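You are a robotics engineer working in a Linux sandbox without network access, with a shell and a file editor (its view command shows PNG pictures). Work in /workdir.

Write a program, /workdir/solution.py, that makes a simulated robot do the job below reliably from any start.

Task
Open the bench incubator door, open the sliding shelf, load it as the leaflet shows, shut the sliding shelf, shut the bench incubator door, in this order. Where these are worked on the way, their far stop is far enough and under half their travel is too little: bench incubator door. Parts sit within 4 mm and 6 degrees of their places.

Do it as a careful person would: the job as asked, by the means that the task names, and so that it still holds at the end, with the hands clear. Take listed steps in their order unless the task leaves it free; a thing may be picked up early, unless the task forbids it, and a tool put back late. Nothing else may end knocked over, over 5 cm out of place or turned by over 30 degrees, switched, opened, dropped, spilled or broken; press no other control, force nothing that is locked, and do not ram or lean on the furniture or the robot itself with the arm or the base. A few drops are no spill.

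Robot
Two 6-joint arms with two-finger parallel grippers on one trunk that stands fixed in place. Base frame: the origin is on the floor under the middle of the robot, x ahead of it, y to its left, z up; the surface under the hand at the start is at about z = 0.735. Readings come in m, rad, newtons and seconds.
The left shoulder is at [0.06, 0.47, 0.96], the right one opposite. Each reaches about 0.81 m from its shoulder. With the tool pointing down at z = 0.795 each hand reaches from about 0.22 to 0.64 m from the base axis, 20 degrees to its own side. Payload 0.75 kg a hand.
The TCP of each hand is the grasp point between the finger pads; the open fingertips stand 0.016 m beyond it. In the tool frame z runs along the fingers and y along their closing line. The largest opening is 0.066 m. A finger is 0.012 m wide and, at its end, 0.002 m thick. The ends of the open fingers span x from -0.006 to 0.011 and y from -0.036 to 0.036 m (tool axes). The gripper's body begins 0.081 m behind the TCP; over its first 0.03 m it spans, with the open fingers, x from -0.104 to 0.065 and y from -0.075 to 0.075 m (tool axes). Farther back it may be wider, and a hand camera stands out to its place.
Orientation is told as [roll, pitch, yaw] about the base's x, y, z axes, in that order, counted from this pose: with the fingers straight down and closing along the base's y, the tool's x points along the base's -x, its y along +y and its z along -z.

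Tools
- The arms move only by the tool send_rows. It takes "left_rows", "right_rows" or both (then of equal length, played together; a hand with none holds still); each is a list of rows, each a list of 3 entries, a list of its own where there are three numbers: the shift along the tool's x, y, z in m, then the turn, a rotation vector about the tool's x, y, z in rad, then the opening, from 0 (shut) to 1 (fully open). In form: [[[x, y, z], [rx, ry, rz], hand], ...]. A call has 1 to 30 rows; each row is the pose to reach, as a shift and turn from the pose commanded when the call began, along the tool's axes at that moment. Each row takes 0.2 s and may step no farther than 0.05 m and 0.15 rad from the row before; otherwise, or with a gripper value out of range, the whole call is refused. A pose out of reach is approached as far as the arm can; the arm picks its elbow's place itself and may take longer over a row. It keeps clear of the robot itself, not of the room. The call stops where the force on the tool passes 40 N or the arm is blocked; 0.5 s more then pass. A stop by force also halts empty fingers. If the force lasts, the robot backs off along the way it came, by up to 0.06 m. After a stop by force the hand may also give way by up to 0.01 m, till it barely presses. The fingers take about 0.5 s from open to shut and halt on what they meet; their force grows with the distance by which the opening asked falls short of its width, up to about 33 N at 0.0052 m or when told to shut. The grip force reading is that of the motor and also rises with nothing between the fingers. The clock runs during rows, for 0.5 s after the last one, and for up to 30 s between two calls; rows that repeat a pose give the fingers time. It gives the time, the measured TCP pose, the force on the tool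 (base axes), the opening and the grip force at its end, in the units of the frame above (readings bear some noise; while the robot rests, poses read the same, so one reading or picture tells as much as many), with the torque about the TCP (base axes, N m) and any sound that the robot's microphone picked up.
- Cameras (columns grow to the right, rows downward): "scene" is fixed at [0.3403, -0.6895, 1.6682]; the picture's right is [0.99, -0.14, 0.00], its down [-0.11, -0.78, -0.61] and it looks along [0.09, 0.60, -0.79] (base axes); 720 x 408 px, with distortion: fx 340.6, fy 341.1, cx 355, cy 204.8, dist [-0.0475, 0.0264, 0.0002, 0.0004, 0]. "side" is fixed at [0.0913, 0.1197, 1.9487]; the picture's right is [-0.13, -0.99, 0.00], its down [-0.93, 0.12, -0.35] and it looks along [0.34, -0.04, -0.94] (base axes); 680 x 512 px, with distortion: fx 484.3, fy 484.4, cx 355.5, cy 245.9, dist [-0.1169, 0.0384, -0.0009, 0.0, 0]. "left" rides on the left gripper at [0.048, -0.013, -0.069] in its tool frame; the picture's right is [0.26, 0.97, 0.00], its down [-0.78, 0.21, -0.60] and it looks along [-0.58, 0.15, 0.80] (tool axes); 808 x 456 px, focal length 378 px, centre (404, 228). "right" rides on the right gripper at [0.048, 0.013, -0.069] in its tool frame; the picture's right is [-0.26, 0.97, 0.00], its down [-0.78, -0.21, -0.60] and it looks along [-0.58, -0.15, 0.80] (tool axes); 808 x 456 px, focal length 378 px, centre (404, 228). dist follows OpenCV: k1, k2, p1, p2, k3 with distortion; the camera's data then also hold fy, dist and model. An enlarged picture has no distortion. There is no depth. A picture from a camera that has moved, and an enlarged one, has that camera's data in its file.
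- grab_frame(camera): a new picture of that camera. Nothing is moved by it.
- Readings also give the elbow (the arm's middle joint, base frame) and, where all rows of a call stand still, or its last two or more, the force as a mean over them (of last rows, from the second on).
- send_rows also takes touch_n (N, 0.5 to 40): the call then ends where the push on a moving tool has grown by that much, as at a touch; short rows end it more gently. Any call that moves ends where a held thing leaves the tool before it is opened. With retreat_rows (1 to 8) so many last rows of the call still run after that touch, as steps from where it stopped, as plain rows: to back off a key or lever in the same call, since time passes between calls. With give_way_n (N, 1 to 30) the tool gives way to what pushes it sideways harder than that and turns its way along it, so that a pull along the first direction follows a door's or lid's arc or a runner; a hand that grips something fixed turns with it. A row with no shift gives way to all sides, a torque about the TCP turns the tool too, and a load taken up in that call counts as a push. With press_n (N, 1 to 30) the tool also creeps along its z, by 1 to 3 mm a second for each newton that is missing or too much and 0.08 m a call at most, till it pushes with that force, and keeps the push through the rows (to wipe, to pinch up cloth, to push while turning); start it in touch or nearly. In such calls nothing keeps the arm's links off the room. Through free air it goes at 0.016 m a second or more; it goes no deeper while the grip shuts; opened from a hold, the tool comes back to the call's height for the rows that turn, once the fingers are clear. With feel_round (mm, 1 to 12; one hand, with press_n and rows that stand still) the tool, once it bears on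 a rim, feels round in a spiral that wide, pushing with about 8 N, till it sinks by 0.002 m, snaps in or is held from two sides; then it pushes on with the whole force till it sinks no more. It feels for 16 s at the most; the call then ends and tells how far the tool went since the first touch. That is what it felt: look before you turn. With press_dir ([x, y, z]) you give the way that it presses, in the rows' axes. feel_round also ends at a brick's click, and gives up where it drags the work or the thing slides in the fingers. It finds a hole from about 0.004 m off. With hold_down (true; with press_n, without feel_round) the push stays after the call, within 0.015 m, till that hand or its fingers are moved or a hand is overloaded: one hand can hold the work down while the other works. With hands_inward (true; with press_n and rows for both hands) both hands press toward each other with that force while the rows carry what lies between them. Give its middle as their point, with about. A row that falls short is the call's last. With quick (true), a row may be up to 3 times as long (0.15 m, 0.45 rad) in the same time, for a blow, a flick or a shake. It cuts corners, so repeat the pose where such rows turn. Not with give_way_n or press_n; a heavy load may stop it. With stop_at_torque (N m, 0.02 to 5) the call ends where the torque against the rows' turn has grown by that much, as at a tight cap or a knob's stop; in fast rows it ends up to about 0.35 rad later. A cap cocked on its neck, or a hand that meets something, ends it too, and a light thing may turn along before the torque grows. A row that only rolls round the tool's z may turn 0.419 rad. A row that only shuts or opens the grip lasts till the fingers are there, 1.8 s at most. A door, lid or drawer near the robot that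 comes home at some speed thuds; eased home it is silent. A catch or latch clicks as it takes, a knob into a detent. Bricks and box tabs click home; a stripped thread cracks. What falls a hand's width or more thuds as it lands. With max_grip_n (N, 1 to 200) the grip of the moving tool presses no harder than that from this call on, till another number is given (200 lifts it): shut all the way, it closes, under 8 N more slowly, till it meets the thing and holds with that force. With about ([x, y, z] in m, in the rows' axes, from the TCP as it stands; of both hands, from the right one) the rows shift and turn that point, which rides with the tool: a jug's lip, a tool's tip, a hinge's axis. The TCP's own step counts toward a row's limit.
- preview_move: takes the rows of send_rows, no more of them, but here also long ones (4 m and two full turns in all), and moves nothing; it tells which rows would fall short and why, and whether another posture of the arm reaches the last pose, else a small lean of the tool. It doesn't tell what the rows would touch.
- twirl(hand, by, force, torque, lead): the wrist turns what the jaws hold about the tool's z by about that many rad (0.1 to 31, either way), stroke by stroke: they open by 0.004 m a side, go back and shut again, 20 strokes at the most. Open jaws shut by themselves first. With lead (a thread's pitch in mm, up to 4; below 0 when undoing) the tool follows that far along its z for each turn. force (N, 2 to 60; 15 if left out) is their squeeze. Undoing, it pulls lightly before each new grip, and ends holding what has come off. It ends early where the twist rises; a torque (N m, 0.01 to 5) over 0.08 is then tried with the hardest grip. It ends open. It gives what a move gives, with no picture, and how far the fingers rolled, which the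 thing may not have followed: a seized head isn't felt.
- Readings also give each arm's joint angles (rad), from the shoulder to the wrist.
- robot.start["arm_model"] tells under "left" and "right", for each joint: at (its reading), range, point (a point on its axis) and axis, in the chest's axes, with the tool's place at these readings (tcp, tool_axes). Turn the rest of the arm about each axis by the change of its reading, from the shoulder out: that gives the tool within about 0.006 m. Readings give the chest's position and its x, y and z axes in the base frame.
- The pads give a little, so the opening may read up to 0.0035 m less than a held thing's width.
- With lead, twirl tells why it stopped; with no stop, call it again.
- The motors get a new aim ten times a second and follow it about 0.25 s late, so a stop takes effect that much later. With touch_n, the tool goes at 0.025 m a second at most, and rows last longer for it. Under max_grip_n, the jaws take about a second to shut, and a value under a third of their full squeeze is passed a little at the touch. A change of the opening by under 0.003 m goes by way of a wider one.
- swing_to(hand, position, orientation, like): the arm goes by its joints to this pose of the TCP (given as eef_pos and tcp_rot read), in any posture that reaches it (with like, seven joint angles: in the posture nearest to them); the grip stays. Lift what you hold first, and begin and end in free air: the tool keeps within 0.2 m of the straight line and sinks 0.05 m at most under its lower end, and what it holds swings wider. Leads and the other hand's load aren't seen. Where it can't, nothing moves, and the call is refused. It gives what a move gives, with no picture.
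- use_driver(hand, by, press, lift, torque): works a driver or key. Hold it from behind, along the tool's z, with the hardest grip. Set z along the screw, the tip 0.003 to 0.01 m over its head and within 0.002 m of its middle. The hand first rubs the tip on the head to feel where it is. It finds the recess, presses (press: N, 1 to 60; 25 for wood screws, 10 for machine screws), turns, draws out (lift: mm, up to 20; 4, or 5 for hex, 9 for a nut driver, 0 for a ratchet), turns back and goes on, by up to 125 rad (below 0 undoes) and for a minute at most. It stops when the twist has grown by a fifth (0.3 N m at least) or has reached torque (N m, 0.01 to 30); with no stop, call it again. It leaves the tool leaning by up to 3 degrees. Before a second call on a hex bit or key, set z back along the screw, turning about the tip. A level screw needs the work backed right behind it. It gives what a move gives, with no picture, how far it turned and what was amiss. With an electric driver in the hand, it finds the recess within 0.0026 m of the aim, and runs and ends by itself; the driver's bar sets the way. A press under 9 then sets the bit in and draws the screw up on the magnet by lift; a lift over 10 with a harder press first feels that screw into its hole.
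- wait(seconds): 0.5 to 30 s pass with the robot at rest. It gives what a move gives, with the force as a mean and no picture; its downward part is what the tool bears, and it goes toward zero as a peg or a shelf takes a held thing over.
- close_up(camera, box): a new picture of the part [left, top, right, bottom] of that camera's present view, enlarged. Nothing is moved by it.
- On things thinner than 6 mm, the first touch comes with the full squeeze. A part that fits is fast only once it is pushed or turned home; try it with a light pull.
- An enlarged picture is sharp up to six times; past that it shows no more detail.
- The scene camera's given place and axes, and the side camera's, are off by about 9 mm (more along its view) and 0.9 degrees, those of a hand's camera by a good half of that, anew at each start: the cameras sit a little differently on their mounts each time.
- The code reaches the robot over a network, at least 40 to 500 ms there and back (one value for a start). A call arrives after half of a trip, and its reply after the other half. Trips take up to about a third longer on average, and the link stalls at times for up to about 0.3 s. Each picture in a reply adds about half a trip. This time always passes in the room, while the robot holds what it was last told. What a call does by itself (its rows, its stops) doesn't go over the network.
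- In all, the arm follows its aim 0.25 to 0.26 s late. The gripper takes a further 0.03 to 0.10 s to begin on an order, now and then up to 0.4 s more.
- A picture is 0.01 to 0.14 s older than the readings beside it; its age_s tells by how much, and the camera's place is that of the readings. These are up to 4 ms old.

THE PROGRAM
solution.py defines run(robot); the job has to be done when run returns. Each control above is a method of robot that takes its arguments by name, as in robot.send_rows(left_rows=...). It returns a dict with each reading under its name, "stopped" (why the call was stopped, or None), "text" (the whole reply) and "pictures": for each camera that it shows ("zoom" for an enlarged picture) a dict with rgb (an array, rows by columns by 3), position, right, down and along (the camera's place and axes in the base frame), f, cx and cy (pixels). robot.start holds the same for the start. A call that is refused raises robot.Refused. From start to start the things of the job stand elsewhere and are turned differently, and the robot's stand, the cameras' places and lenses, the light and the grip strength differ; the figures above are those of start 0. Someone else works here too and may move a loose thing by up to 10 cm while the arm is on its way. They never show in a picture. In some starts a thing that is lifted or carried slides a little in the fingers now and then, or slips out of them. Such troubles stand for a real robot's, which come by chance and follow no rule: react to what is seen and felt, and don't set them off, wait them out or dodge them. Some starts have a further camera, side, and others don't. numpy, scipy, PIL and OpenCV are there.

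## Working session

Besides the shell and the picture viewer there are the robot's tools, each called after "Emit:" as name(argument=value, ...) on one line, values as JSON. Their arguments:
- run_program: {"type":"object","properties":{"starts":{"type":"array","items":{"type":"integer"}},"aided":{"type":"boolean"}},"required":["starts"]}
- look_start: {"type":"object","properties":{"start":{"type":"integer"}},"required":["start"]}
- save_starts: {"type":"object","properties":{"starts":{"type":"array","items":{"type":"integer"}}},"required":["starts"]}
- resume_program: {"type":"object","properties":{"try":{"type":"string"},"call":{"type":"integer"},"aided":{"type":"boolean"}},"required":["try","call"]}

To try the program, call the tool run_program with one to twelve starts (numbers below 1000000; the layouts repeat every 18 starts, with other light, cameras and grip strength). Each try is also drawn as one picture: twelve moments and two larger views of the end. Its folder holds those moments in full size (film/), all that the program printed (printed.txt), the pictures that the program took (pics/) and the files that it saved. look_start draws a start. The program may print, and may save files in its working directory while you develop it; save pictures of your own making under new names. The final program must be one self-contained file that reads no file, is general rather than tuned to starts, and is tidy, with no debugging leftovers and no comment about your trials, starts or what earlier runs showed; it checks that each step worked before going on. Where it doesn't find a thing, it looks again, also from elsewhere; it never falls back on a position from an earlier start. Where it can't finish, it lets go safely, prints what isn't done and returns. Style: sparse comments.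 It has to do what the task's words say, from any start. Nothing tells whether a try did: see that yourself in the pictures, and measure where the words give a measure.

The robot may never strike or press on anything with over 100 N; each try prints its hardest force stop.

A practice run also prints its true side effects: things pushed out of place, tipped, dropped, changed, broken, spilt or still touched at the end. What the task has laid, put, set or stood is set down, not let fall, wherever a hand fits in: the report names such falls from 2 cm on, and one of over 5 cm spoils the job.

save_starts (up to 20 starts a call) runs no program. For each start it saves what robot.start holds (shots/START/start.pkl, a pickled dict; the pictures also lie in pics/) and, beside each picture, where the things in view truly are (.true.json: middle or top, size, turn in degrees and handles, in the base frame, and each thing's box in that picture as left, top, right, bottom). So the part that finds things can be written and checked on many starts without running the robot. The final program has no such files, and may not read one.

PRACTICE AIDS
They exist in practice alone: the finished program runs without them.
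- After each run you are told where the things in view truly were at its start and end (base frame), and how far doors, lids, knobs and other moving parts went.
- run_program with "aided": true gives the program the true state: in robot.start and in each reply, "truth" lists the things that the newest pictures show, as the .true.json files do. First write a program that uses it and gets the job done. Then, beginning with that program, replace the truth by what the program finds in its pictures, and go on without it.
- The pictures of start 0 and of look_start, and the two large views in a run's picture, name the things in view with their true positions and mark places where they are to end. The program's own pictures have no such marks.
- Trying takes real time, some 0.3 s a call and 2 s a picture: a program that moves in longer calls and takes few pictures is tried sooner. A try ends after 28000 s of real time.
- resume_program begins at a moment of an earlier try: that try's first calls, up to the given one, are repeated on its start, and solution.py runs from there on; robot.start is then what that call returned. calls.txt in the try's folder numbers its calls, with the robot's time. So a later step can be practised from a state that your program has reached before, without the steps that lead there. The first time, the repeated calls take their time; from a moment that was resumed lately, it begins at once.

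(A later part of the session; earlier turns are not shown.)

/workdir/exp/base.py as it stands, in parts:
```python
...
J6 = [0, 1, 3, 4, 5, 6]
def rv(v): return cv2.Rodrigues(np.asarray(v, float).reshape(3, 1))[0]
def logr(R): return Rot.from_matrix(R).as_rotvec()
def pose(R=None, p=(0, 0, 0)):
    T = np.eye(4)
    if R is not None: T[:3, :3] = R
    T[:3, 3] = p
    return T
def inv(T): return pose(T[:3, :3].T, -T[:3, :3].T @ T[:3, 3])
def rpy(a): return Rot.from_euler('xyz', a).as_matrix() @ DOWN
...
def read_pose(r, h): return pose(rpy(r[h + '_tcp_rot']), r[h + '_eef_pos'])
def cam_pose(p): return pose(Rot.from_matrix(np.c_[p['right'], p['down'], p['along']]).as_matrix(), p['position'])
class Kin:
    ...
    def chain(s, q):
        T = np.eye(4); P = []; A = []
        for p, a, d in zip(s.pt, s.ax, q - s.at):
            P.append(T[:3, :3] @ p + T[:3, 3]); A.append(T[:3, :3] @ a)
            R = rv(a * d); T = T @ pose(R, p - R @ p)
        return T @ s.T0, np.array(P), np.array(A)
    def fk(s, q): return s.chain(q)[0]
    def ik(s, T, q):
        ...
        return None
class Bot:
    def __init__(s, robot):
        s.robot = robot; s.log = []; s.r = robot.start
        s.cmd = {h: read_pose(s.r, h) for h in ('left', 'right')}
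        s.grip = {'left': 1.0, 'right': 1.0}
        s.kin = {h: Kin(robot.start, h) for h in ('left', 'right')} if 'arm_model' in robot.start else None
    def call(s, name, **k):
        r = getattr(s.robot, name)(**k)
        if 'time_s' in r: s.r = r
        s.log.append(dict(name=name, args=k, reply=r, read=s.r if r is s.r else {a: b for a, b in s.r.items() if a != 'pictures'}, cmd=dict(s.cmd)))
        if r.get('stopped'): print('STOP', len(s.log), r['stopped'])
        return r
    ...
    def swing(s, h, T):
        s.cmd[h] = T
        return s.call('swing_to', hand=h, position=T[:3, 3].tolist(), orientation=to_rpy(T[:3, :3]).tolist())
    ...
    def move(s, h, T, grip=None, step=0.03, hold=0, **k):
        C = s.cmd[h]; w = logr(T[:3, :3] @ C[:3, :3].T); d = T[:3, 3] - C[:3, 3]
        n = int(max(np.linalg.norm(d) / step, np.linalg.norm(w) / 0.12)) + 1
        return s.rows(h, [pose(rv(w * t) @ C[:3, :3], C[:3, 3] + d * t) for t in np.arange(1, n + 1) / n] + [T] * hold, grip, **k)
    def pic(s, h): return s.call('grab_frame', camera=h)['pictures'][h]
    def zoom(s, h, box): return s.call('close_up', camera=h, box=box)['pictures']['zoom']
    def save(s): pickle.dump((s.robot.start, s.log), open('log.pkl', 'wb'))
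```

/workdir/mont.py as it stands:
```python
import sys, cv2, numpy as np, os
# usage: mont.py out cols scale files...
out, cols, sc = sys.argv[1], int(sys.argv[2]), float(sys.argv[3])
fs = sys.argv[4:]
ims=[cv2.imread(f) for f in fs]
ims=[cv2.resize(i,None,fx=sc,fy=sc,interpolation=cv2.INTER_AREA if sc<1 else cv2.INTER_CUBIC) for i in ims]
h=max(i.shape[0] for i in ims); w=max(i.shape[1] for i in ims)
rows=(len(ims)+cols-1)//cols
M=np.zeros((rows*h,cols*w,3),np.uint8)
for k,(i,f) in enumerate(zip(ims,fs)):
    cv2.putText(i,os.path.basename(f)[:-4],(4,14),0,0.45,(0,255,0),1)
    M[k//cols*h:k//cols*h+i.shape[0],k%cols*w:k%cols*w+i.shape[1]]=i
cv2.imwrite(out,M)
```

View /workdir/v/a.png

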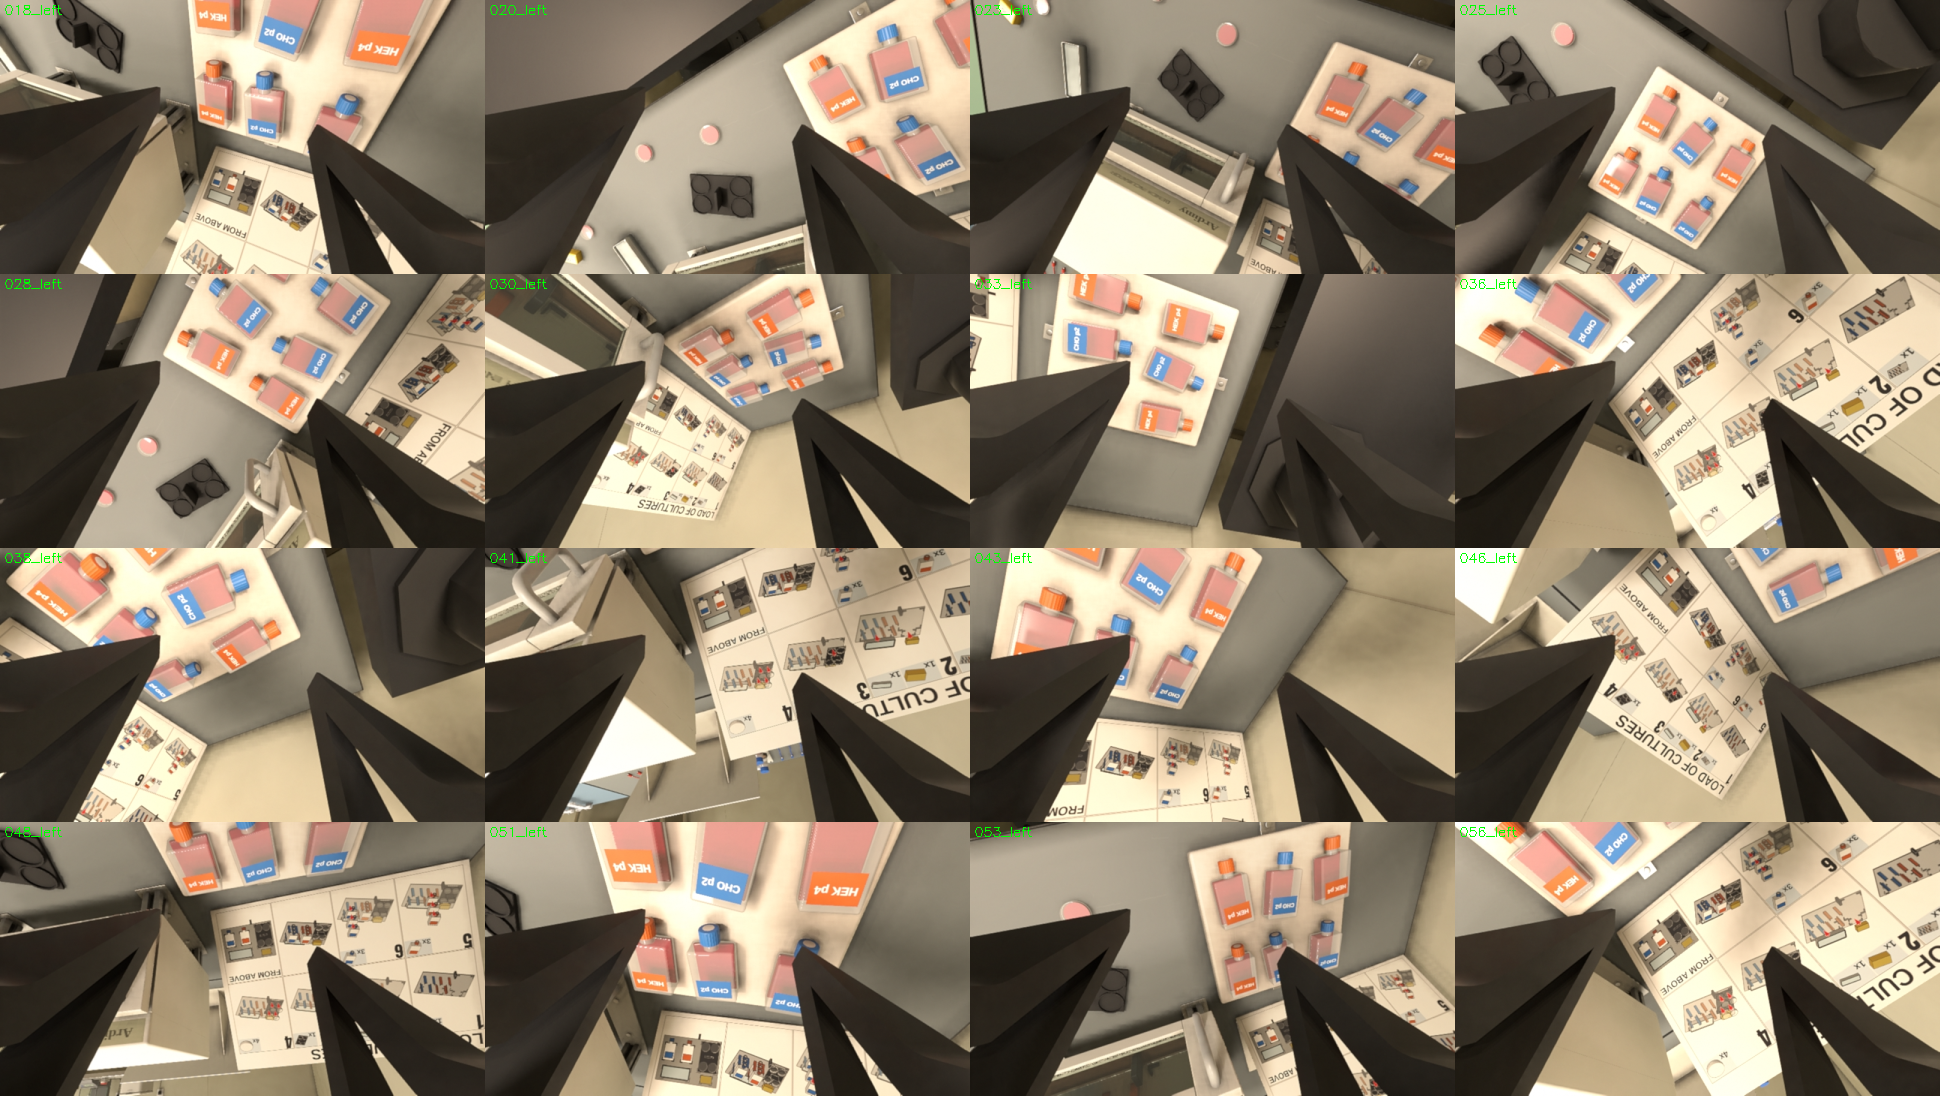

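```bash
cd /workdir/exp; cat > sfm.py <<'E'
from base import *
import scipy.sparse as sp
np.set_printoptions(precision=2,suppress=True,linewidth=170)
def skew(v):
    z=np.zeros(len(v)); return np.stack([np.c_[z,-v[:,2],v[:,1]],np.c_[v[:,2],z,-v[:,0]],np.c_[-v[:,1],v[:,0],z]],1)
def ba(C,C0,X,ci,pi,uv,f,iters,sc,fitk=False):
    n=len(C); m=len(X)
    for it in range(iters):
        R=C[ci,:3,:3]; v=np.einsum('nji,nj->ni',R,X[pi]-C[ci,:3,3]); z=np.maximum(v[:,2],0.02)
        r=(v[:,:2]/z[:,None]-uv)*f
        D=np.zeros((len(v),2,3)); D[:,0,0]=D[:,1,1]=f/z; D[:,:,2]=-f*v[:,:2]/z[:,None]**2
        Jx=D@R.transpose(0,2,1); Jc=np.concatenate([-Jx,D@skew(v)],2)
        e=np.linalg.norm(r,axis=1); w=1/(1+(e/sc)**2)
        U=np.zeros((n,6,6)); np.add.at(U,ci,w[:,None,None]*Jc.transpose(0,2,1)@Jc)
        V=np.zeros((m,3,3))+np.eye(3)*30; np.add.at(V,pi,w[:,None,None]*Jx.transpose(0,2,1)@Jx)
        W=w[:,None,None]*Jc.transpose(0,2,1)@Jx
        gc=np.zeros((n,6)); np.add.at(gc,ci,w[:,None]*np.einsum('nij,ni->nj',Jc,r))
        gx=np.zeros((m,3)); np.add.at(gx,pi,w[:,None]*np.einsum('nij,ni->nj',Jx,r))
        pw=np.r_[[1/0.05**2]*3,[1/0.3**2]*3]
        for k in range(n):
            U[k]+=np.diag(pw); gc[k]+=pw*np.r_[C[k,:3,3]-C0[k,:3,3],logr(C0[k,:3,:3].T@C[k,:3,:3])]
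        Vi=np.linalg.inv(V)
        I=(ci[:,None,None]*6+np.arange(6)[None,:,None]+np.zeros((1,1,3),int)).ravel(); Jj=(pi[:,None,None]*3+np.arange(3)[None,None,:]+np.zeros((1,6,1),int)).ravel()
        Ws=sp.csr_matrix((W.ravel(),(I,Jj)),(6*n,3*m)); Y=sp.csr_matrix(((W@Vi[pi]).ravel(),(I,Jj)),(6*n,3*m))
        S=sp.block_diag(list(U)).toarray()-(Y@Ws.T).toarray()
        dc=-np.linalg.solve(S,gc.ravel()-Y@gx.ravel())
        dx=-np.einsum('nij,nj->ni',Vi,gx+(Ws.T@dc).reshape(-1,3)); dc=dc.reshape(-1,6)
        X+=dx
        for k in range(n): C[k,:3,3]+=dc[k,:3]; C[k,:3,:3]=C[k,:3,:3]@rv(dc[k,3:])
    return e,r
def tri(C,ci,pi,uv,m):
    d=np.einsum('nij,nj->ni',C[ci,:3,:3],np.c_[uv,np.ones(len(uv))]); d/=np.linalg.norm(d,axis=1)[:,None]
    P=np.eye(3)-d[:,:,None]*d[:,None,:]+1e-5*np.eye(3)
    A=np.zeros((m,3,3))+1e-12*np.eye(3); b=np.zeros((m,3)); np.add.at(A,pi,P); np.add.at(b,pi,np.einsum('nij,nj->ni',P,C[ci,:3,3]+0.35*d))
    return np.linalg.solve(A,b[:,:,None])[:,:,0]
def sfm(P):
    sift=cv2.SIFT_create(900,contrastThreshold=0.02,enable_precise_upscale=True)
    F=[]
    for p in P:
        g=cv2.cvtColor(p['rgb'],cv2.COLOR_RGB2GRAY)
        dark=cv2.dilate(cv2.morphologyEx((g<75).astype(np.uint8),cv2.MORPH_OPEN,np.ones((13,13))),np.ones((21,21)))
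        k,d=sift.detectAndCompute(g,1-dark)
        s=[i for i,a in enumerate(k) if a.size<9]
        F.append(((np.array([k[i].pt for i in s])+0.5-[p['cx'],p['cy']])/p['f'],d[s]))
    C0=np.array([cam_pose(p) for p in P]); f=P[0]['f']
    bf=cv2.BFMatcher(); M={}
    for i in range(len(P)):
        for j in range(i):
            mm=bf.knnMatch(F[i][1],F[j][1],k=2)
            M[i,j]=np.array([(a.queryIdx,a.trainIdx) for a,b in mm if a.distance<0.7*b.distance]).reshape(-1,2)
    C=C0.copy()
    for rnd in range(2):
        par={}
        def find(a):
            while par.setdefault(a,a)!=a: par[a]=par[par[a]]; a=par[a]
            return a
        for (i,j),m in M.items():
            if len(m)<8: continue
            a=F[i][0][m[:,0]]; b=F[j][0][m[:,1]]; k=len(m)
            ci=np.r_[[i]*k,[j]*k]; pi=np.r_[np.arange(k),np.arange(k)]; uv=np.r_[a,b]
            X=tri(C,ci,pi,uv,k); v=np.einsum('nji,nj->ni',C[ci,:3,:3],X[pi]-C[ci,:3,3])
            e=np.linalg.norm(v[:,:2]/v[:,2:]-uv,axis=1).reshape(2,-1).max(0)*f
            ok=(e<(15,1)[rnd])&(X[:,2]>(0.68,0.71)[rnd])&(X[:,2]<1.05)
            if rnd==0:
                if ok.sum()<14: continue
                E,inl=cv2.findEssentialMat(a[ok],b[ok],np.eye(3),cv2.RANSAC,0.99,0.7/f)
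                if inl is None or inl.sum()<14: continue
                ok[ok]=inl.ravel()>0
            for x,y in m[ok]: par[find((i,x))]=find((j,y))
        tr={}
        for a in list(par): tr.setdefault(find(a),[]).append(a)
        tr=[t for t in tr.values() if len(t)>=3 and len(set(a[0] for a in t))>=0.9*len(t)]
        ci=np.array([a[0] for t in tr for a in t]); pi=np.array([k for k,t in enumerate(tr) for a in t]); uv=np.array([F[a[0]][0][a[1]] for t in tr for a in t])
        X=tri(C,ci,pi,uv,len(tr))
        for sc in (10,3,1,0.5): e,r=ba(C,C0,X,ci,pi,uv,f,6,sc)
        print(len(tr),len(e),np.median(e),(e<1).mean())
    cnt=np.bincount(ci[e<1],minlength=len(P))
    return C,cnt,X,(ci,pi,uv,e,r)
if __name__=='__main__':
  for s in sys.argv[1:]:
    st,L=pickle.load(open(f'../runs/004_start{s}/log.pkl','rb'))
    E=[e for e in L if e['name']=='grab_frame']
    P=[e['reply']['pictures']['left'] for e in E]
    C,cnt,X,o=sfm(P); print(cnt)
    pickle.dump((C,cnt,X,o),open(f'sfm{s}.pkl','wb'))
    H=np.array([inv(read_pose(e['read'],'left'))@cam_pose(p) for e,p in zip(E,P)])
    print(H[:,:3,3].mean(0)*1e3,H[:,:3,3].std(0)*1e3)
E
time python3 sfm.py 0 10 6
```

```text
1985 22082 0.17529997681362947 0.9502309573408205
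2277 26508 0.1757079005035814 0.9512977214425834
[436 418 410 352 299 464 269 111 123 127 280 267  97 383 205 357 330 435 303 230 162 410 335 301 169 308 297 177 295 345 444 335 305 343 368 343 434 337 106 169 302 306
 299 173 285 221 101  38 388 225 265 423 407 423 430 430 428 420 430 413 425 424 422 417 428 436 423 434 432 427 429 462 463 440 439 430]
[ 47.26 -13.02 -69.58] [0.3  0.37 0.21]
2008 21557 0.1577221506599718 0.9460963956023566
2240 24194 0.16032990937200803 0.9477143093328925
[430 380 314 321 252 438 234  78 111 121 191 268  93 346 158 293 249 396 311 211 148 381 311 246 128 303 267 141 231 294 388 296 264 312 314 289 363 314  84 151 241 308
 305 150 234 208  64  21 340 194 254 408 407 389 410 403 419 387 405 404 392 412 426 399 415 400 422 422 412 420 414 408 425 399 391 401]
[ 48.04 -12.09 -69.66] [0.41 0.32 0.25]
1767 19837 0.16607587490353962 0.9452034077733529
2041 23854 0.168175084449264 0.9489393812358514
[368 376 321 261 161 375 228  83 102 121 209 244  90 389 129 344 304 400 281 240 139 371 292 260 169 286 262 126 215 269 422 283 244 297 310 292 392 293 104 148 235 283
 308 141 243 196  63  29 307 163 222 405 415 400 411 400 415 407 410 403 399 409 413 407 420 419 398 411 431 415 414 412 416 397 418 401]
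[ 47.51 -13.26 -69.59] [0.36 0.3  0.21]
real	1m55.164s
user	2m46.181s
sys	0m4.516s
```

```bash
cd /workdir/exp; cat > an2.py <<'E'
from base import *
from scipy.optimize import least_squares
np.set_printoptions(precision=2,suppress=True,linewidth=170)
def grav(K,q):
    F,P,A=K.chain(q)
    ms=[(1,0.8,(P[1]+P[2])/2),(2,0.9,(P[2]+P[4])/2),(5,0.9,F[:3,3]-0.11*F[:3,2]-0.01*F[:3,0])]
    t=np.zeros(6)
    for last,m,c in ms:
        t[:last+1]+=np.einsum('ij,ij->i',A,np.cross(c-P,[0,0,-9.81*m]))[:last+1]
    return t
def load(s):
    st,L=pickle.load(open(f'../runs/004_start{s}/log.pkl','rb'))
    K=Kin(st,'left'); E=[e for e in L if e['name']=='grab_frame']
    C,cnt,X,o=pickle.load(open(f'sfm{s}.pkl','rb'))
    C0=np.array([cam_pose(e['reply']['pictures']['left']) for e in E]); Tr=np.array([read_pose(e['read'],'left') for e in E])
    H=np.mean([inv(a)@b for a,b in zip(Tr,C0)],0)
    qj=np.array([np.array(e['read']['left_joint angles'])[J6] for e in E])
    qr=np.array([K.ik(T,q) for T,q in zip(Tr,qj)]); qp=np.array([K.ik(T@inv(H),q) for T,q in zip(C0,qj)]); qc=np.array([K.ik(e['cmd']['left'],q) for e,q in zip(E,qj)])
    return K,C,cnt,H,qj,qr,qp,qc,C0
if __name__=='__main__':
 for s in (0,10,6):
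    K,C,cnt,H,qj,qr,qp,qc,C0=load(s)
    print('START',s,'noise',(qj-qr).std(0)*1e3,(qj-qp).std(0)*1e3,(qp-qr).std(0)*1e3)
    ok=cnt>100
    for nm,q in (('read',qr),('cam',qp)):
      G=np.array([grav(K,a) for a in q]); sg=np.sign(np.diff(q,axis=0,prepend=q[:1]))*(np.abs(np.diff(q,axis=0,prepend=q[:1]))>0.02)
      for mode in (0,1,2):
        def res(x,raw=False):
            S=pose(rv(x[:3]),x[3:6]); dH=pose(rv(x[7:10]),x[10:13]); out=[]
            for k in np.where(ok)[0]:
                d=x[13:19]+(mode>0)*x[19:25]*G[k]+(mode>1)*(x[25:31]*np.tanh(G[k]/0.05)+x[31:37]*sg[k])
                T=S@K.fk(q[k]+d)@H@dH
                out.append(np.r_[T[:3,3]*(1+x[6])-C[k,:3,3],0.3*logr(T[:3,:3]@C[k,:3,:3].T)]*1e3)
            if raw: return np.array(out)
            return np.r_[np.ravel(out),x[7:13]*100,x*5]
        o=least_squares(res,np.zeros(37),max_nfev=6); x=o.x
        print(nm,mode,'rms',res(x,True).std(0))
        if nm=='cam' and mode>0: print('   S',x[:7]*1e3,'dH',x[7:13]*1e3,'\n   off',x[13:19]*1e3,'comp',x[19:25]*1e3,'\n   gsign',x[25:31]*1e3,'dir',x[31:37]*1e3)
E
python3 an2.py
```

```text
START 0 noise [0.69 0.87 1.   0.75 1.08 1.17] [0.95 0.98 1.32 0.68 0.91 1.27] [1.03 0.94 1.4  0.86 1.03 1.55]
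read 0 rms [0.2  0.18 0.17 0.22 0.27 0.26]
read 1 rms [0.2  0.18 0.17 0.21 0.26 0.26]
read 2 rms [0.2  0.18 0.17 0.21 0.26 0.25]
cam 0 rms [0.19 0.16 0.17 0.14 0.15 0.09]
cam 1 rms [0.19 0.16 0.16 0.13 0.14 0.09]
   S [ 13.14   2.98  10.1    7.92  11.56  12.   -14.19] dH [-3.26  0.14  0.09  1.88 -5.91  0.34] 
   off [-13.16  -5.13 -11.43  20.15   5.7  -33.86] comp [ 0.   -0.07  0.75 -0.94 -2.21 -3.58] 
   gsign [0. 0. 0. 0. 0. 0.] dir [0. 0. 0. 0. 0. 0.]
cam 2 rms [0.18 0.15 0.16 0.13 0.14 0.08]
   S [ 13.12   2.97  10.1    7.9   11.45  11.79 -14.03] dH [-3.23  0.13  0.09  1.88 -5.89  0.32] 
   off [-13.16  -2.68  -5.22  20.14   5.64 -33.84] comp [-0.   -0.05  0.55 -0.75 -1.58 -4.48] 
   gsign [-0.   -2.68 -5.22 -0.08 -0.16  0.08] dir [-0.04 -0.17 -0.18 -0.04 -0.08  0.01]
START 10 noise [0.76 0.94 0.96 0.96 0.95 1.  ] [1.17 1.13 1.4  0.59 0.85 0.92] [1.13 1.15 1.6  0.8  1.03 1.16]
read 0 rms [0.17 0.18 0.18 0.22 0.23 0.2 ]
read 1 rms [0.17 0.18 0.19 0.22 0.23 0.2 ]
read 2 rms [0.16 0.18 0.19 0.22 0.23 0.19]
cam 0 rms [0.16 0.16 0.16 0.12 0.14 0.09]
cam 1 rms [0.16 0.17 0.16 0.11 0.14 0.09]
   S [ 24.61 -20.55   3.34  26.33  25.19  -9.91  -4.56] dH [12.16  2.8   2.06  1.68 -2.79  3.31] 
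   off [-14.17  -4.09  -8.09  43.22  14.75 -25.08] comp [-0.    0.02  0.38  0.53 -0.76  0.82] 
   gsign [0. 0. 0. 0. 0. 0.] dir [0. 0. 0. 0. 0. 0.]
cam 2 rms [0.16 0.16 0.16 0.09 0.14 0.09]
   S [ 24.67 -20.44   3.39  26.13  25.22 -10.02  -4.44] dH [12.12  2.81  2.07  1.68 -2.77  3.32] 
   off [-14.13  -1.89  -4.3   43.18  14.62 -25.1 ] comp [ 0.   -0.02  0.5   0.05 -0.94 -8.84] 
   gsign [ 0.   -1.89 -4.3   0.22  0.05  0.49] dir [-0.14  0.07 -0.04  0.14  0.01  0.07]
START 6 noise [0.78 0.82 1.15 0.8  1.08 1.02] [1.   0.92 1.28 0.77 0.93 1.18] [0.91 1.07 1.6  0.86 1.24 1.39]
read 0 rms [0.16 0.23 0.2  0.22 0.21 0.19]
read 1 rms [0.16 0.23 0.19 0.21 0.21 0.19]
read 2 rms [0.16 0.23 0.2  0.21 0.21 0.19]
cam 0 rms [0.17 0.23 0.2  0.15 0.14 0.15]
cam 1 rms [0.16 0.22 0.2  0.16 0.15 0.15]
   S [ 25.04  -6.69  -2.72  18.13  40.18  13.26 -21.22] dH [-3.39  1.1   0.81  0.31 -1.25 -7.51] 
   off [ -3.36   8.3    7.34  38.65 -19.26  -4.63] comp [-0.   -0.17  0.01 -0.06 -0.47  6.92] 
   gsign [0. 0. 0. 0. 0. 0.] dir [0. 0. 0. 0. 0. 0.]
cam 2 rms [0.16 0.22 0.2  0.15 0.14 0.14]
   S [ 25.03  -6.67  -2.69  18.04  40.09  13.08 -21.05] dH [-3.31  1.14  0.84  0.32 -1.24 -7.53] 
   off [ -3.35   4.23   3.75  38.63 -19.36  -4.66] comp [-0.   -0.19 -0.03 -1.37  0.01  5.2 ] 
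   gsign [ 0.    4.23  3.75  0.19 -0.18  0.11] dir [-0.13 -0.01 -0.1  -0.18 -0.14 -0.17]
```

```bash
cd /workdir
python3 - <<'E'
s=open('exp/base.py').read()
s=s.replace("s.log.append(dict(name=name, args=k, reply=r, read=s.r if r is s.r else {a: b for a, b in s.r.items() if a != 'pictures'}, cmd=dict(s.cmd)))","s.log.append(dict(name=name, args=k, reply=strip(r), read=strip(s.r), cmd=dict(s.cmd)))")
s=s.replace("class Bot:","""def strip(r):
    r = dict(r); r['pictures'] = {c: {a: b for a, b in p.items() if a != 'rgb'} for c, p in r.get('pictures', {}).items()}
    return r
def loadrun(d):
    import glob
    st, L = pickle.load(open(d + '/log.pkl', 'rb'))
    fs = sorted((f for f in glob.glob(d + '/pics/*.png') if '/000_' not in f), key=lambda f: int(os.path.basename(f).split('_')[0]))
    ps = [(c, p) for e in L for c, p in e['reply']['pictures'].items()]
    for (c, p), f in zip(ps, fs[len(fs) - len(ps):]):
        assert c in f
        p['rgb'] = cv2.imread(f)[:, :, ::-1].copy(); p['file'] = f
    return st, L
class Bot:""")
open('exp/base.py','w').write(s)
E
cat > exp/e2.py <<'E'
def run(robot):
    b = Bot(robot); rng = np.random.default_rng(2)
    H = {h: inv(read_pose(robot.start, h)) @ cam_pose(robot.start['pictures'][h]) for h in ('left', 'right')}
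    park = {'left': pose(rpy([0, 0, 0]), [0.27, 0.42, 1.08]), 'right': pose(rpy([0, 0, 0]), [0.27, -0.42, 1.08])}
    try:
        for h in park: b.swing(h, park[h])
        for h, lo, hi, tg, N in (('left', [0.22, -0.05, 1.03], [0.52, 0.45, 1.2], [[0.62, 0.42, 0.82], [0.39, 0.34, 0.78], [0.45, -0.1, 0.8]], 18),
                              ('right', [0.22, -0.6, 1.03], [0.62, 0.2, 1.2], [[0.62, 0.42, 0.82], [0.39, 0.34, 0.78], [0.5, 0, 0.9], [0.4, -0.25, 0.75]], 36)):
            n = 0; K = b.kin[h]
            while n < N:
                p = rng.uniform(lo, hi); yaw = rng.uniform(-1.8, 1.8)
                T = pose(rv([*rng.uniform(-0.7, 0.7, 2), 0]) @ rpy([0, 0, yaw]), p)
                v = (inv(T @ H[h]) @ np.r_[tg[n % len(tg)], 1])[:3]
                if not (v[2] > 0 and abs(v[0] / v[2]) < 0.5 and -0.45 < v[1] / v[2] < -0.1): continue
                q = K.ik(T, K.at)
                if q is None or np.any(q < K.rng[:, 0] + 0.15) or np.any(q > K.rng[:, 1] - 0.15) or q[4] < 0.4: continue
                if (T @ [0, 0, -0.2, 1])[1] > 0.5: continue
                b.move(h, T, hold=1); b.pic(h); n += 1
            b.move(h, pose(rpy([0, 0, 0]), [0.4, 0.15 if h == 'left' else -0.1, 1.05]))
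            for g in (1, 0.75, 0.5, 0.25, 0):
                b.move(h, b.cmd[h], g, hold=2); b.pic(h)
            b.move(h, park[h], 1)
        C = pose(np.array([[-1, 0, 0], [0, 0, 1], [0, 1, 0.]]).T @ rv([-0.05, 0, 0]), [0.33, -0.10, 1.18])
        b.move('left', pose(rpy([0, 0, 0]), [0.33, 0.35, 0.94]))
        b.swing('right', C @ inv(H['right']))
        for yaw in (0, 0.8, 1.57, -1.57):
            b.move('left', pose(rpy([0, 0, 0]), [0.33, 0.35, 0.94]))
            b.move('left', pose(rpy([0, 0, yaw]), [0.33, 0.35, 0.94]), hold=1); b.pic('right'); b.zoom('right', [180, 0, 628, 252])
    finally:
        b.save()
E
cat exp/base.py exp/e2.py > solution.py; rm -rf runs/002* runs/003*
```

```text
(no output)
```

Emit:
run_program(starts=[2,4,13], aided=true)

```text
start 2: the program ran to its end; ended at 251 s after 152 calls; force stops 0; side effects: none; picture: runs/005_start2/film.png
truly, at the start (base frame, m): bench incubator door middle [0.498, 0.011, 0.871], turned to 0.0 degrees (shut 0.0, open 150.0); sliding shelf middle [0.628, -0.003, 0.824], slid to 0.0 (shut 0.0, open 0.235); orange-capped flask middle [0.326, 0.399, 0.772], turned -82.0 degrees; blue-capped flask middle [0.339, 0.316, 0.772], turned -88.0 degrees; orange-capped flask middle [0.323, 0.235, 0.772], turned -88.0 degrees; blue-capped flask middle [0.452, 0.393, 0.772], turned -93.0 degrees; blue-capped flask middle [0.451, 0.319, 0.772], turned -86.0 degrees; orange-capped flask middle [0.443, 0.248, 0.772], turned -88.0 degrees; dish carrier middle [0.288, -0.091, 0.752], turned -100.0 degrees; small culture dish middle [0.402, -0.231, 0.741], turned 145.0 degrees; small culture dish middle [0.334, -0.505, 0.741], turned 159.0 degrees; small culture dish middle [0.28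, -0.198, 0.741], turned 67.0 degrees; small culture dish middle [0.456, -0.346, 0.741], turned 34.0 degrees; wick pan middle [0.371, 0.046, 0.747], turned 82.0 degrees; temperature logger middle [0.56, -0.271, 0.745], turned 107.0 degrees
truly, at the end (base frame, m): bench incubator door middle [0.498, 0.011, 0.871], turned to 0.0 degrees (shut 0.0, open 150.0); sliding shelf middle [0.628, -0.003, 0.824], slid to 0.0 (shut 0.0, open 0.235); orange-capped flask middle [0.326, 0.399, 0.772], turned -82.0 degrees; blue-capped flask middle [0.339, 0.316, 0.772], turned -88.0 degrees; orange-capped flask middle [0.323, 0.235, 0.772], turned -88.0 degrees; blue-capped flask middle [0.452, 0.393, 0.772], turned -93.0 degrees; blue-capped flask middle [0.451, 0.319, 0.772], turned -86.0 degrees; orange-capped flask middle [0.443, 0.248, 0.772], turned -88.0 degrees; dish carrier middle [0.288, -0.091, 0.752], turned -100.0 degrees; small culture dish middle [0.402, -0.231, 0.741], turned 145.0 degrees; small culture dish middle [0.334, -0.505, 0.741], turned 159.0 degrees; small culture dish middle [0.28, -0.198, 0.741], turned 67.0 degrees; small culture dish middle [0.456, -0.346, 0.741], turned 34.0 degrees; wick pan middle [0.371, 0.046, 0.747], turned 82.0 degrees; temperature logger middle [0.56, -0.271, 0.745], turned 107.0 degrees; leaflet middle [0.698, 0.402, 0.868], turned -92.0 degrees
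truly, parts that move: bench incubator door turns from 0 (shut) to 150 (open) degrees: 0 at the start, 0 to 0 on the way, 0 at the end; sliding shelf slides from 0 (shut) to 235 (open) mm: 0 at the start, 0 to 0 on the way, 0 at the end; light switch rocker turns from -7 (shut) to 7 (open) degrees: 7 at the start, 7 to 7 on the way, 7 at the end

start 4: the program ran to its end; ended at 278 s after 152 calls; force stops 0; side effects: none; picture: runs/005_start4/film.png
truly, at the start (base frame, m): bench incubator door middle [0.498, 0.061, 0.871], turned to 0.0 degrees (shut 0.0, open 150.0); sliding shelf middle [0.628, 0.047, 0.824], slid to 0.0 (shut 0.0, open 0.235); orange-capped flask middle [0.328, 0.451, 0.772], turned -90.0 degrees; blue-capped flask middle [0.324, 0.371, 0.772], turned -94.0 degrees; orange-capped flask middle [0.324, 0.285, 0.772], turned -88.0 degrees; blue-capped flask middle [0.452, 0.455, 0.772], turned -92.0 degrees; blue-capped flask middle [0.45, 0.372, 0.772], turned 99.0 degrees; orange-capped flask middle [0.449, 0.295, 0.772], turned -93.0 degrees; dish carrier middle [0.505, -0.228, 0.752], turned 42.0 degrees; small culture dish middle [0.352, -0.025, 0.741], turned -68.0 degrees; small culture dish middle [0.411, -0.348, 0.741], turned -27.0 degrees; small culture dish middle [0.288, -0.282, 0.741], turned -40.0 degrees; small culture dish middle [0.486, -0.395, 0.741], turned 15.0 degrees; wick pan middle [0.383, 0.086, 0.747], turned -58.0 degrees; temperature logger middle [0.329, -0.396, 0.745], turned -68.0 degrees
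truly, at the end (base frame, m): bench incubator door middle [0.498, 0.061, 0.871], turned to 0.0 degrees (shut 0.0, open 150.0); sliding shelf middle [0.628, 0.047, 0.824], slid to 0.0 (shut 0.0, open 0.235); orange-capped flask middle [0.328, 0.451, 0.772], turned -90.0 degrees; blue-capped flask middle [0.324, 0.371, 0.772], turned -94.0 degrees; orange-capped flask middle [0.324, 0.285, 0.772], turned -88.0 degrees; blue-capped flask middle [0.452, 0.455, 0.772], turned -92.0 degrees; blue-capped flask middle [0.45, 0.372, 0.772], turned 99.0 degrees; orange-capped flask middle [0.449, 0.295, 0.772], turned -93.0 degrees; dish carrier middle [0.505, -0.228, 0.752], turned 42.0 degrees; small culture dish middle [0.352, -0.025, 0.741], turned -68.0 degrees; small culture dish middle [0.411, -0.348, 0.741], turned -27.0 degrees; small culture dish middle [0.288, -0.282, 0.741], turned -40.0 degrees; small culture dish middle [0.486, -0.395, 0.741], turned 15.0 degrees; wick pan middle [0.383, 0.086, 0.747], turned -58.0 degrees; temperature logger middle [0.329, -0.396, 0.745], turned -68.0 degrees; leaflet middle [0.663, 0.462, 0.868], turned -76.0 degrees
truly, parts that move: bench incubator door turns from 0 (shut) to 150 (open) degrees: 0 at the start, 0 to 0 on the way, 0 at the end; sliding shelf slides from 0 (shut) to 235 (open) mm: 0 at the start, 0 to 0 on the way, 0 at the end; light switch rocker turns from -7 (shut) to 7 (open) degrees: 7 at the start, 7 to 7 on the way, 7 at the end

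start 13: the program ran to its end; ended at 242 s after 152 calls; force stops 0; side effects: none; picture: runs/005_start13/film.png
truly, at the start (base frame, m): bench incubator door middle [0.498, 0.061, 0.871], turned to 0.0 degrees (shut 0.0, open 150.0); sliding shelf middle [0.628, 0.047, 0.824], slid to 0.0 (shut 0.0, open 0.235); orange-capped flask middle [0.32, 0.452, 0.772], turned -86.0 degrees; blue-capped flask middle [0.322, 0.369, 0.772], turned -95.0 degrees; orange-capped flask middle [0.32, 0.279, 0.772], turned 116.0 degrees; blue-capped flask middle [0.441, 0.446, 0.772], turned -94.0 degrees; blue-capped flask middle [0.443, 0.371, 0.772], turned -84.0 degrees; orange-capped flask middle [0.451, 0.285, 0.772], turned -90.0 degrees; dish carrier middle [0.349, 0.145, 0.752], turned -174.0 degrees; small culture dish middle [0.433, -0.029, 0.741], turned 11.0 degrees; small culture dish middle [0.29, -0.37, 0.741], turned -44.0 degrees; small culture dish middle [0.434, -0.229, 0.741], turned 31.0 degrees; small culture dish middle [0.466, 0.044, 0.741], turned 8.0 degrees; wick pan middle [0.595, -0.354, 0.747], turned -71.0 degrees; temperature logger middle [0.511, -0.157, 0.745], turned -151.0 degrees
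truly, at the end (base frame, m): bench incubator door middle [0.498, 0.061, 0.871], turned to 0.0 degrees (shut 0.0, open 150.0); orange-capped flask middle [0.32, 0.452, 0.772], turned -86.0 degrees; blue-capped flask middle [0.322, 0.369, 0.772], turned -95.0 degrees; orange-capped flask middle [0.32, 0.279, 0.772], turned 116.0 degrees; blue-capped flask middle [0.441, 0.446, 0.772], turned -94.0 degrees; blue-capped flask middle [0.443, 0.371, 0.772], turned -84.0 degrees; orange-capped flask middle [0.451, 0.285, 0.772], turned -90.0 degrees; dish carrier middle [0.349, 0.145, 0.752], turned -174.0 degrees; small culture dish middle [0.433, -0.029, 0.741], turned 11.0 degrees; small culture dish middle [0.29, -0.37, 0.741], turned -44.0 degrees; small culture dish middle [0.434, -0.229, 0.741], turned 31.0 degrees; small culture dish middle [0.466, 0.044, 0.741], turned 8.0 degrees; wick pan middle [0.595, -0.354, 0.747], turned -71.0 degrees; temperature logger middle [0.511, -0.157, 0.745], turned -151.0 degrees; leaflet middle [0.697, 0.457, 0.868], turned -83.0 degrees; light switch rocker middle [0.45, 0.695, 1.193], turned to 7.0 degrees (shut -7.0, open 7.0)
truly, parts that move: bench incubator door turns from 0 (shut) to 150 (open) degrees: 0 at the start, 0 to 0 on the way, 0 at the end; sliding shelf slides from 0 (shut) to 235 (open) mm: 0 at the start, 0 to 0 on the way, 0 at the end; light switch rocker turns from -7 (shut) to 7 (open) degrees: 7 at the start, 7 to 7 on the way, 7 at the end
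```

```bash
cd /workdir; python3 mont.py v/a.png 2 1 $(ls runs/005_start2/pics/*zoom.png); python3 mont.py v/b.png 4 0.6 $(ls runs/005_start2/pics/*right.png | sed -n 2,13p)
```

```text
(no output)
```

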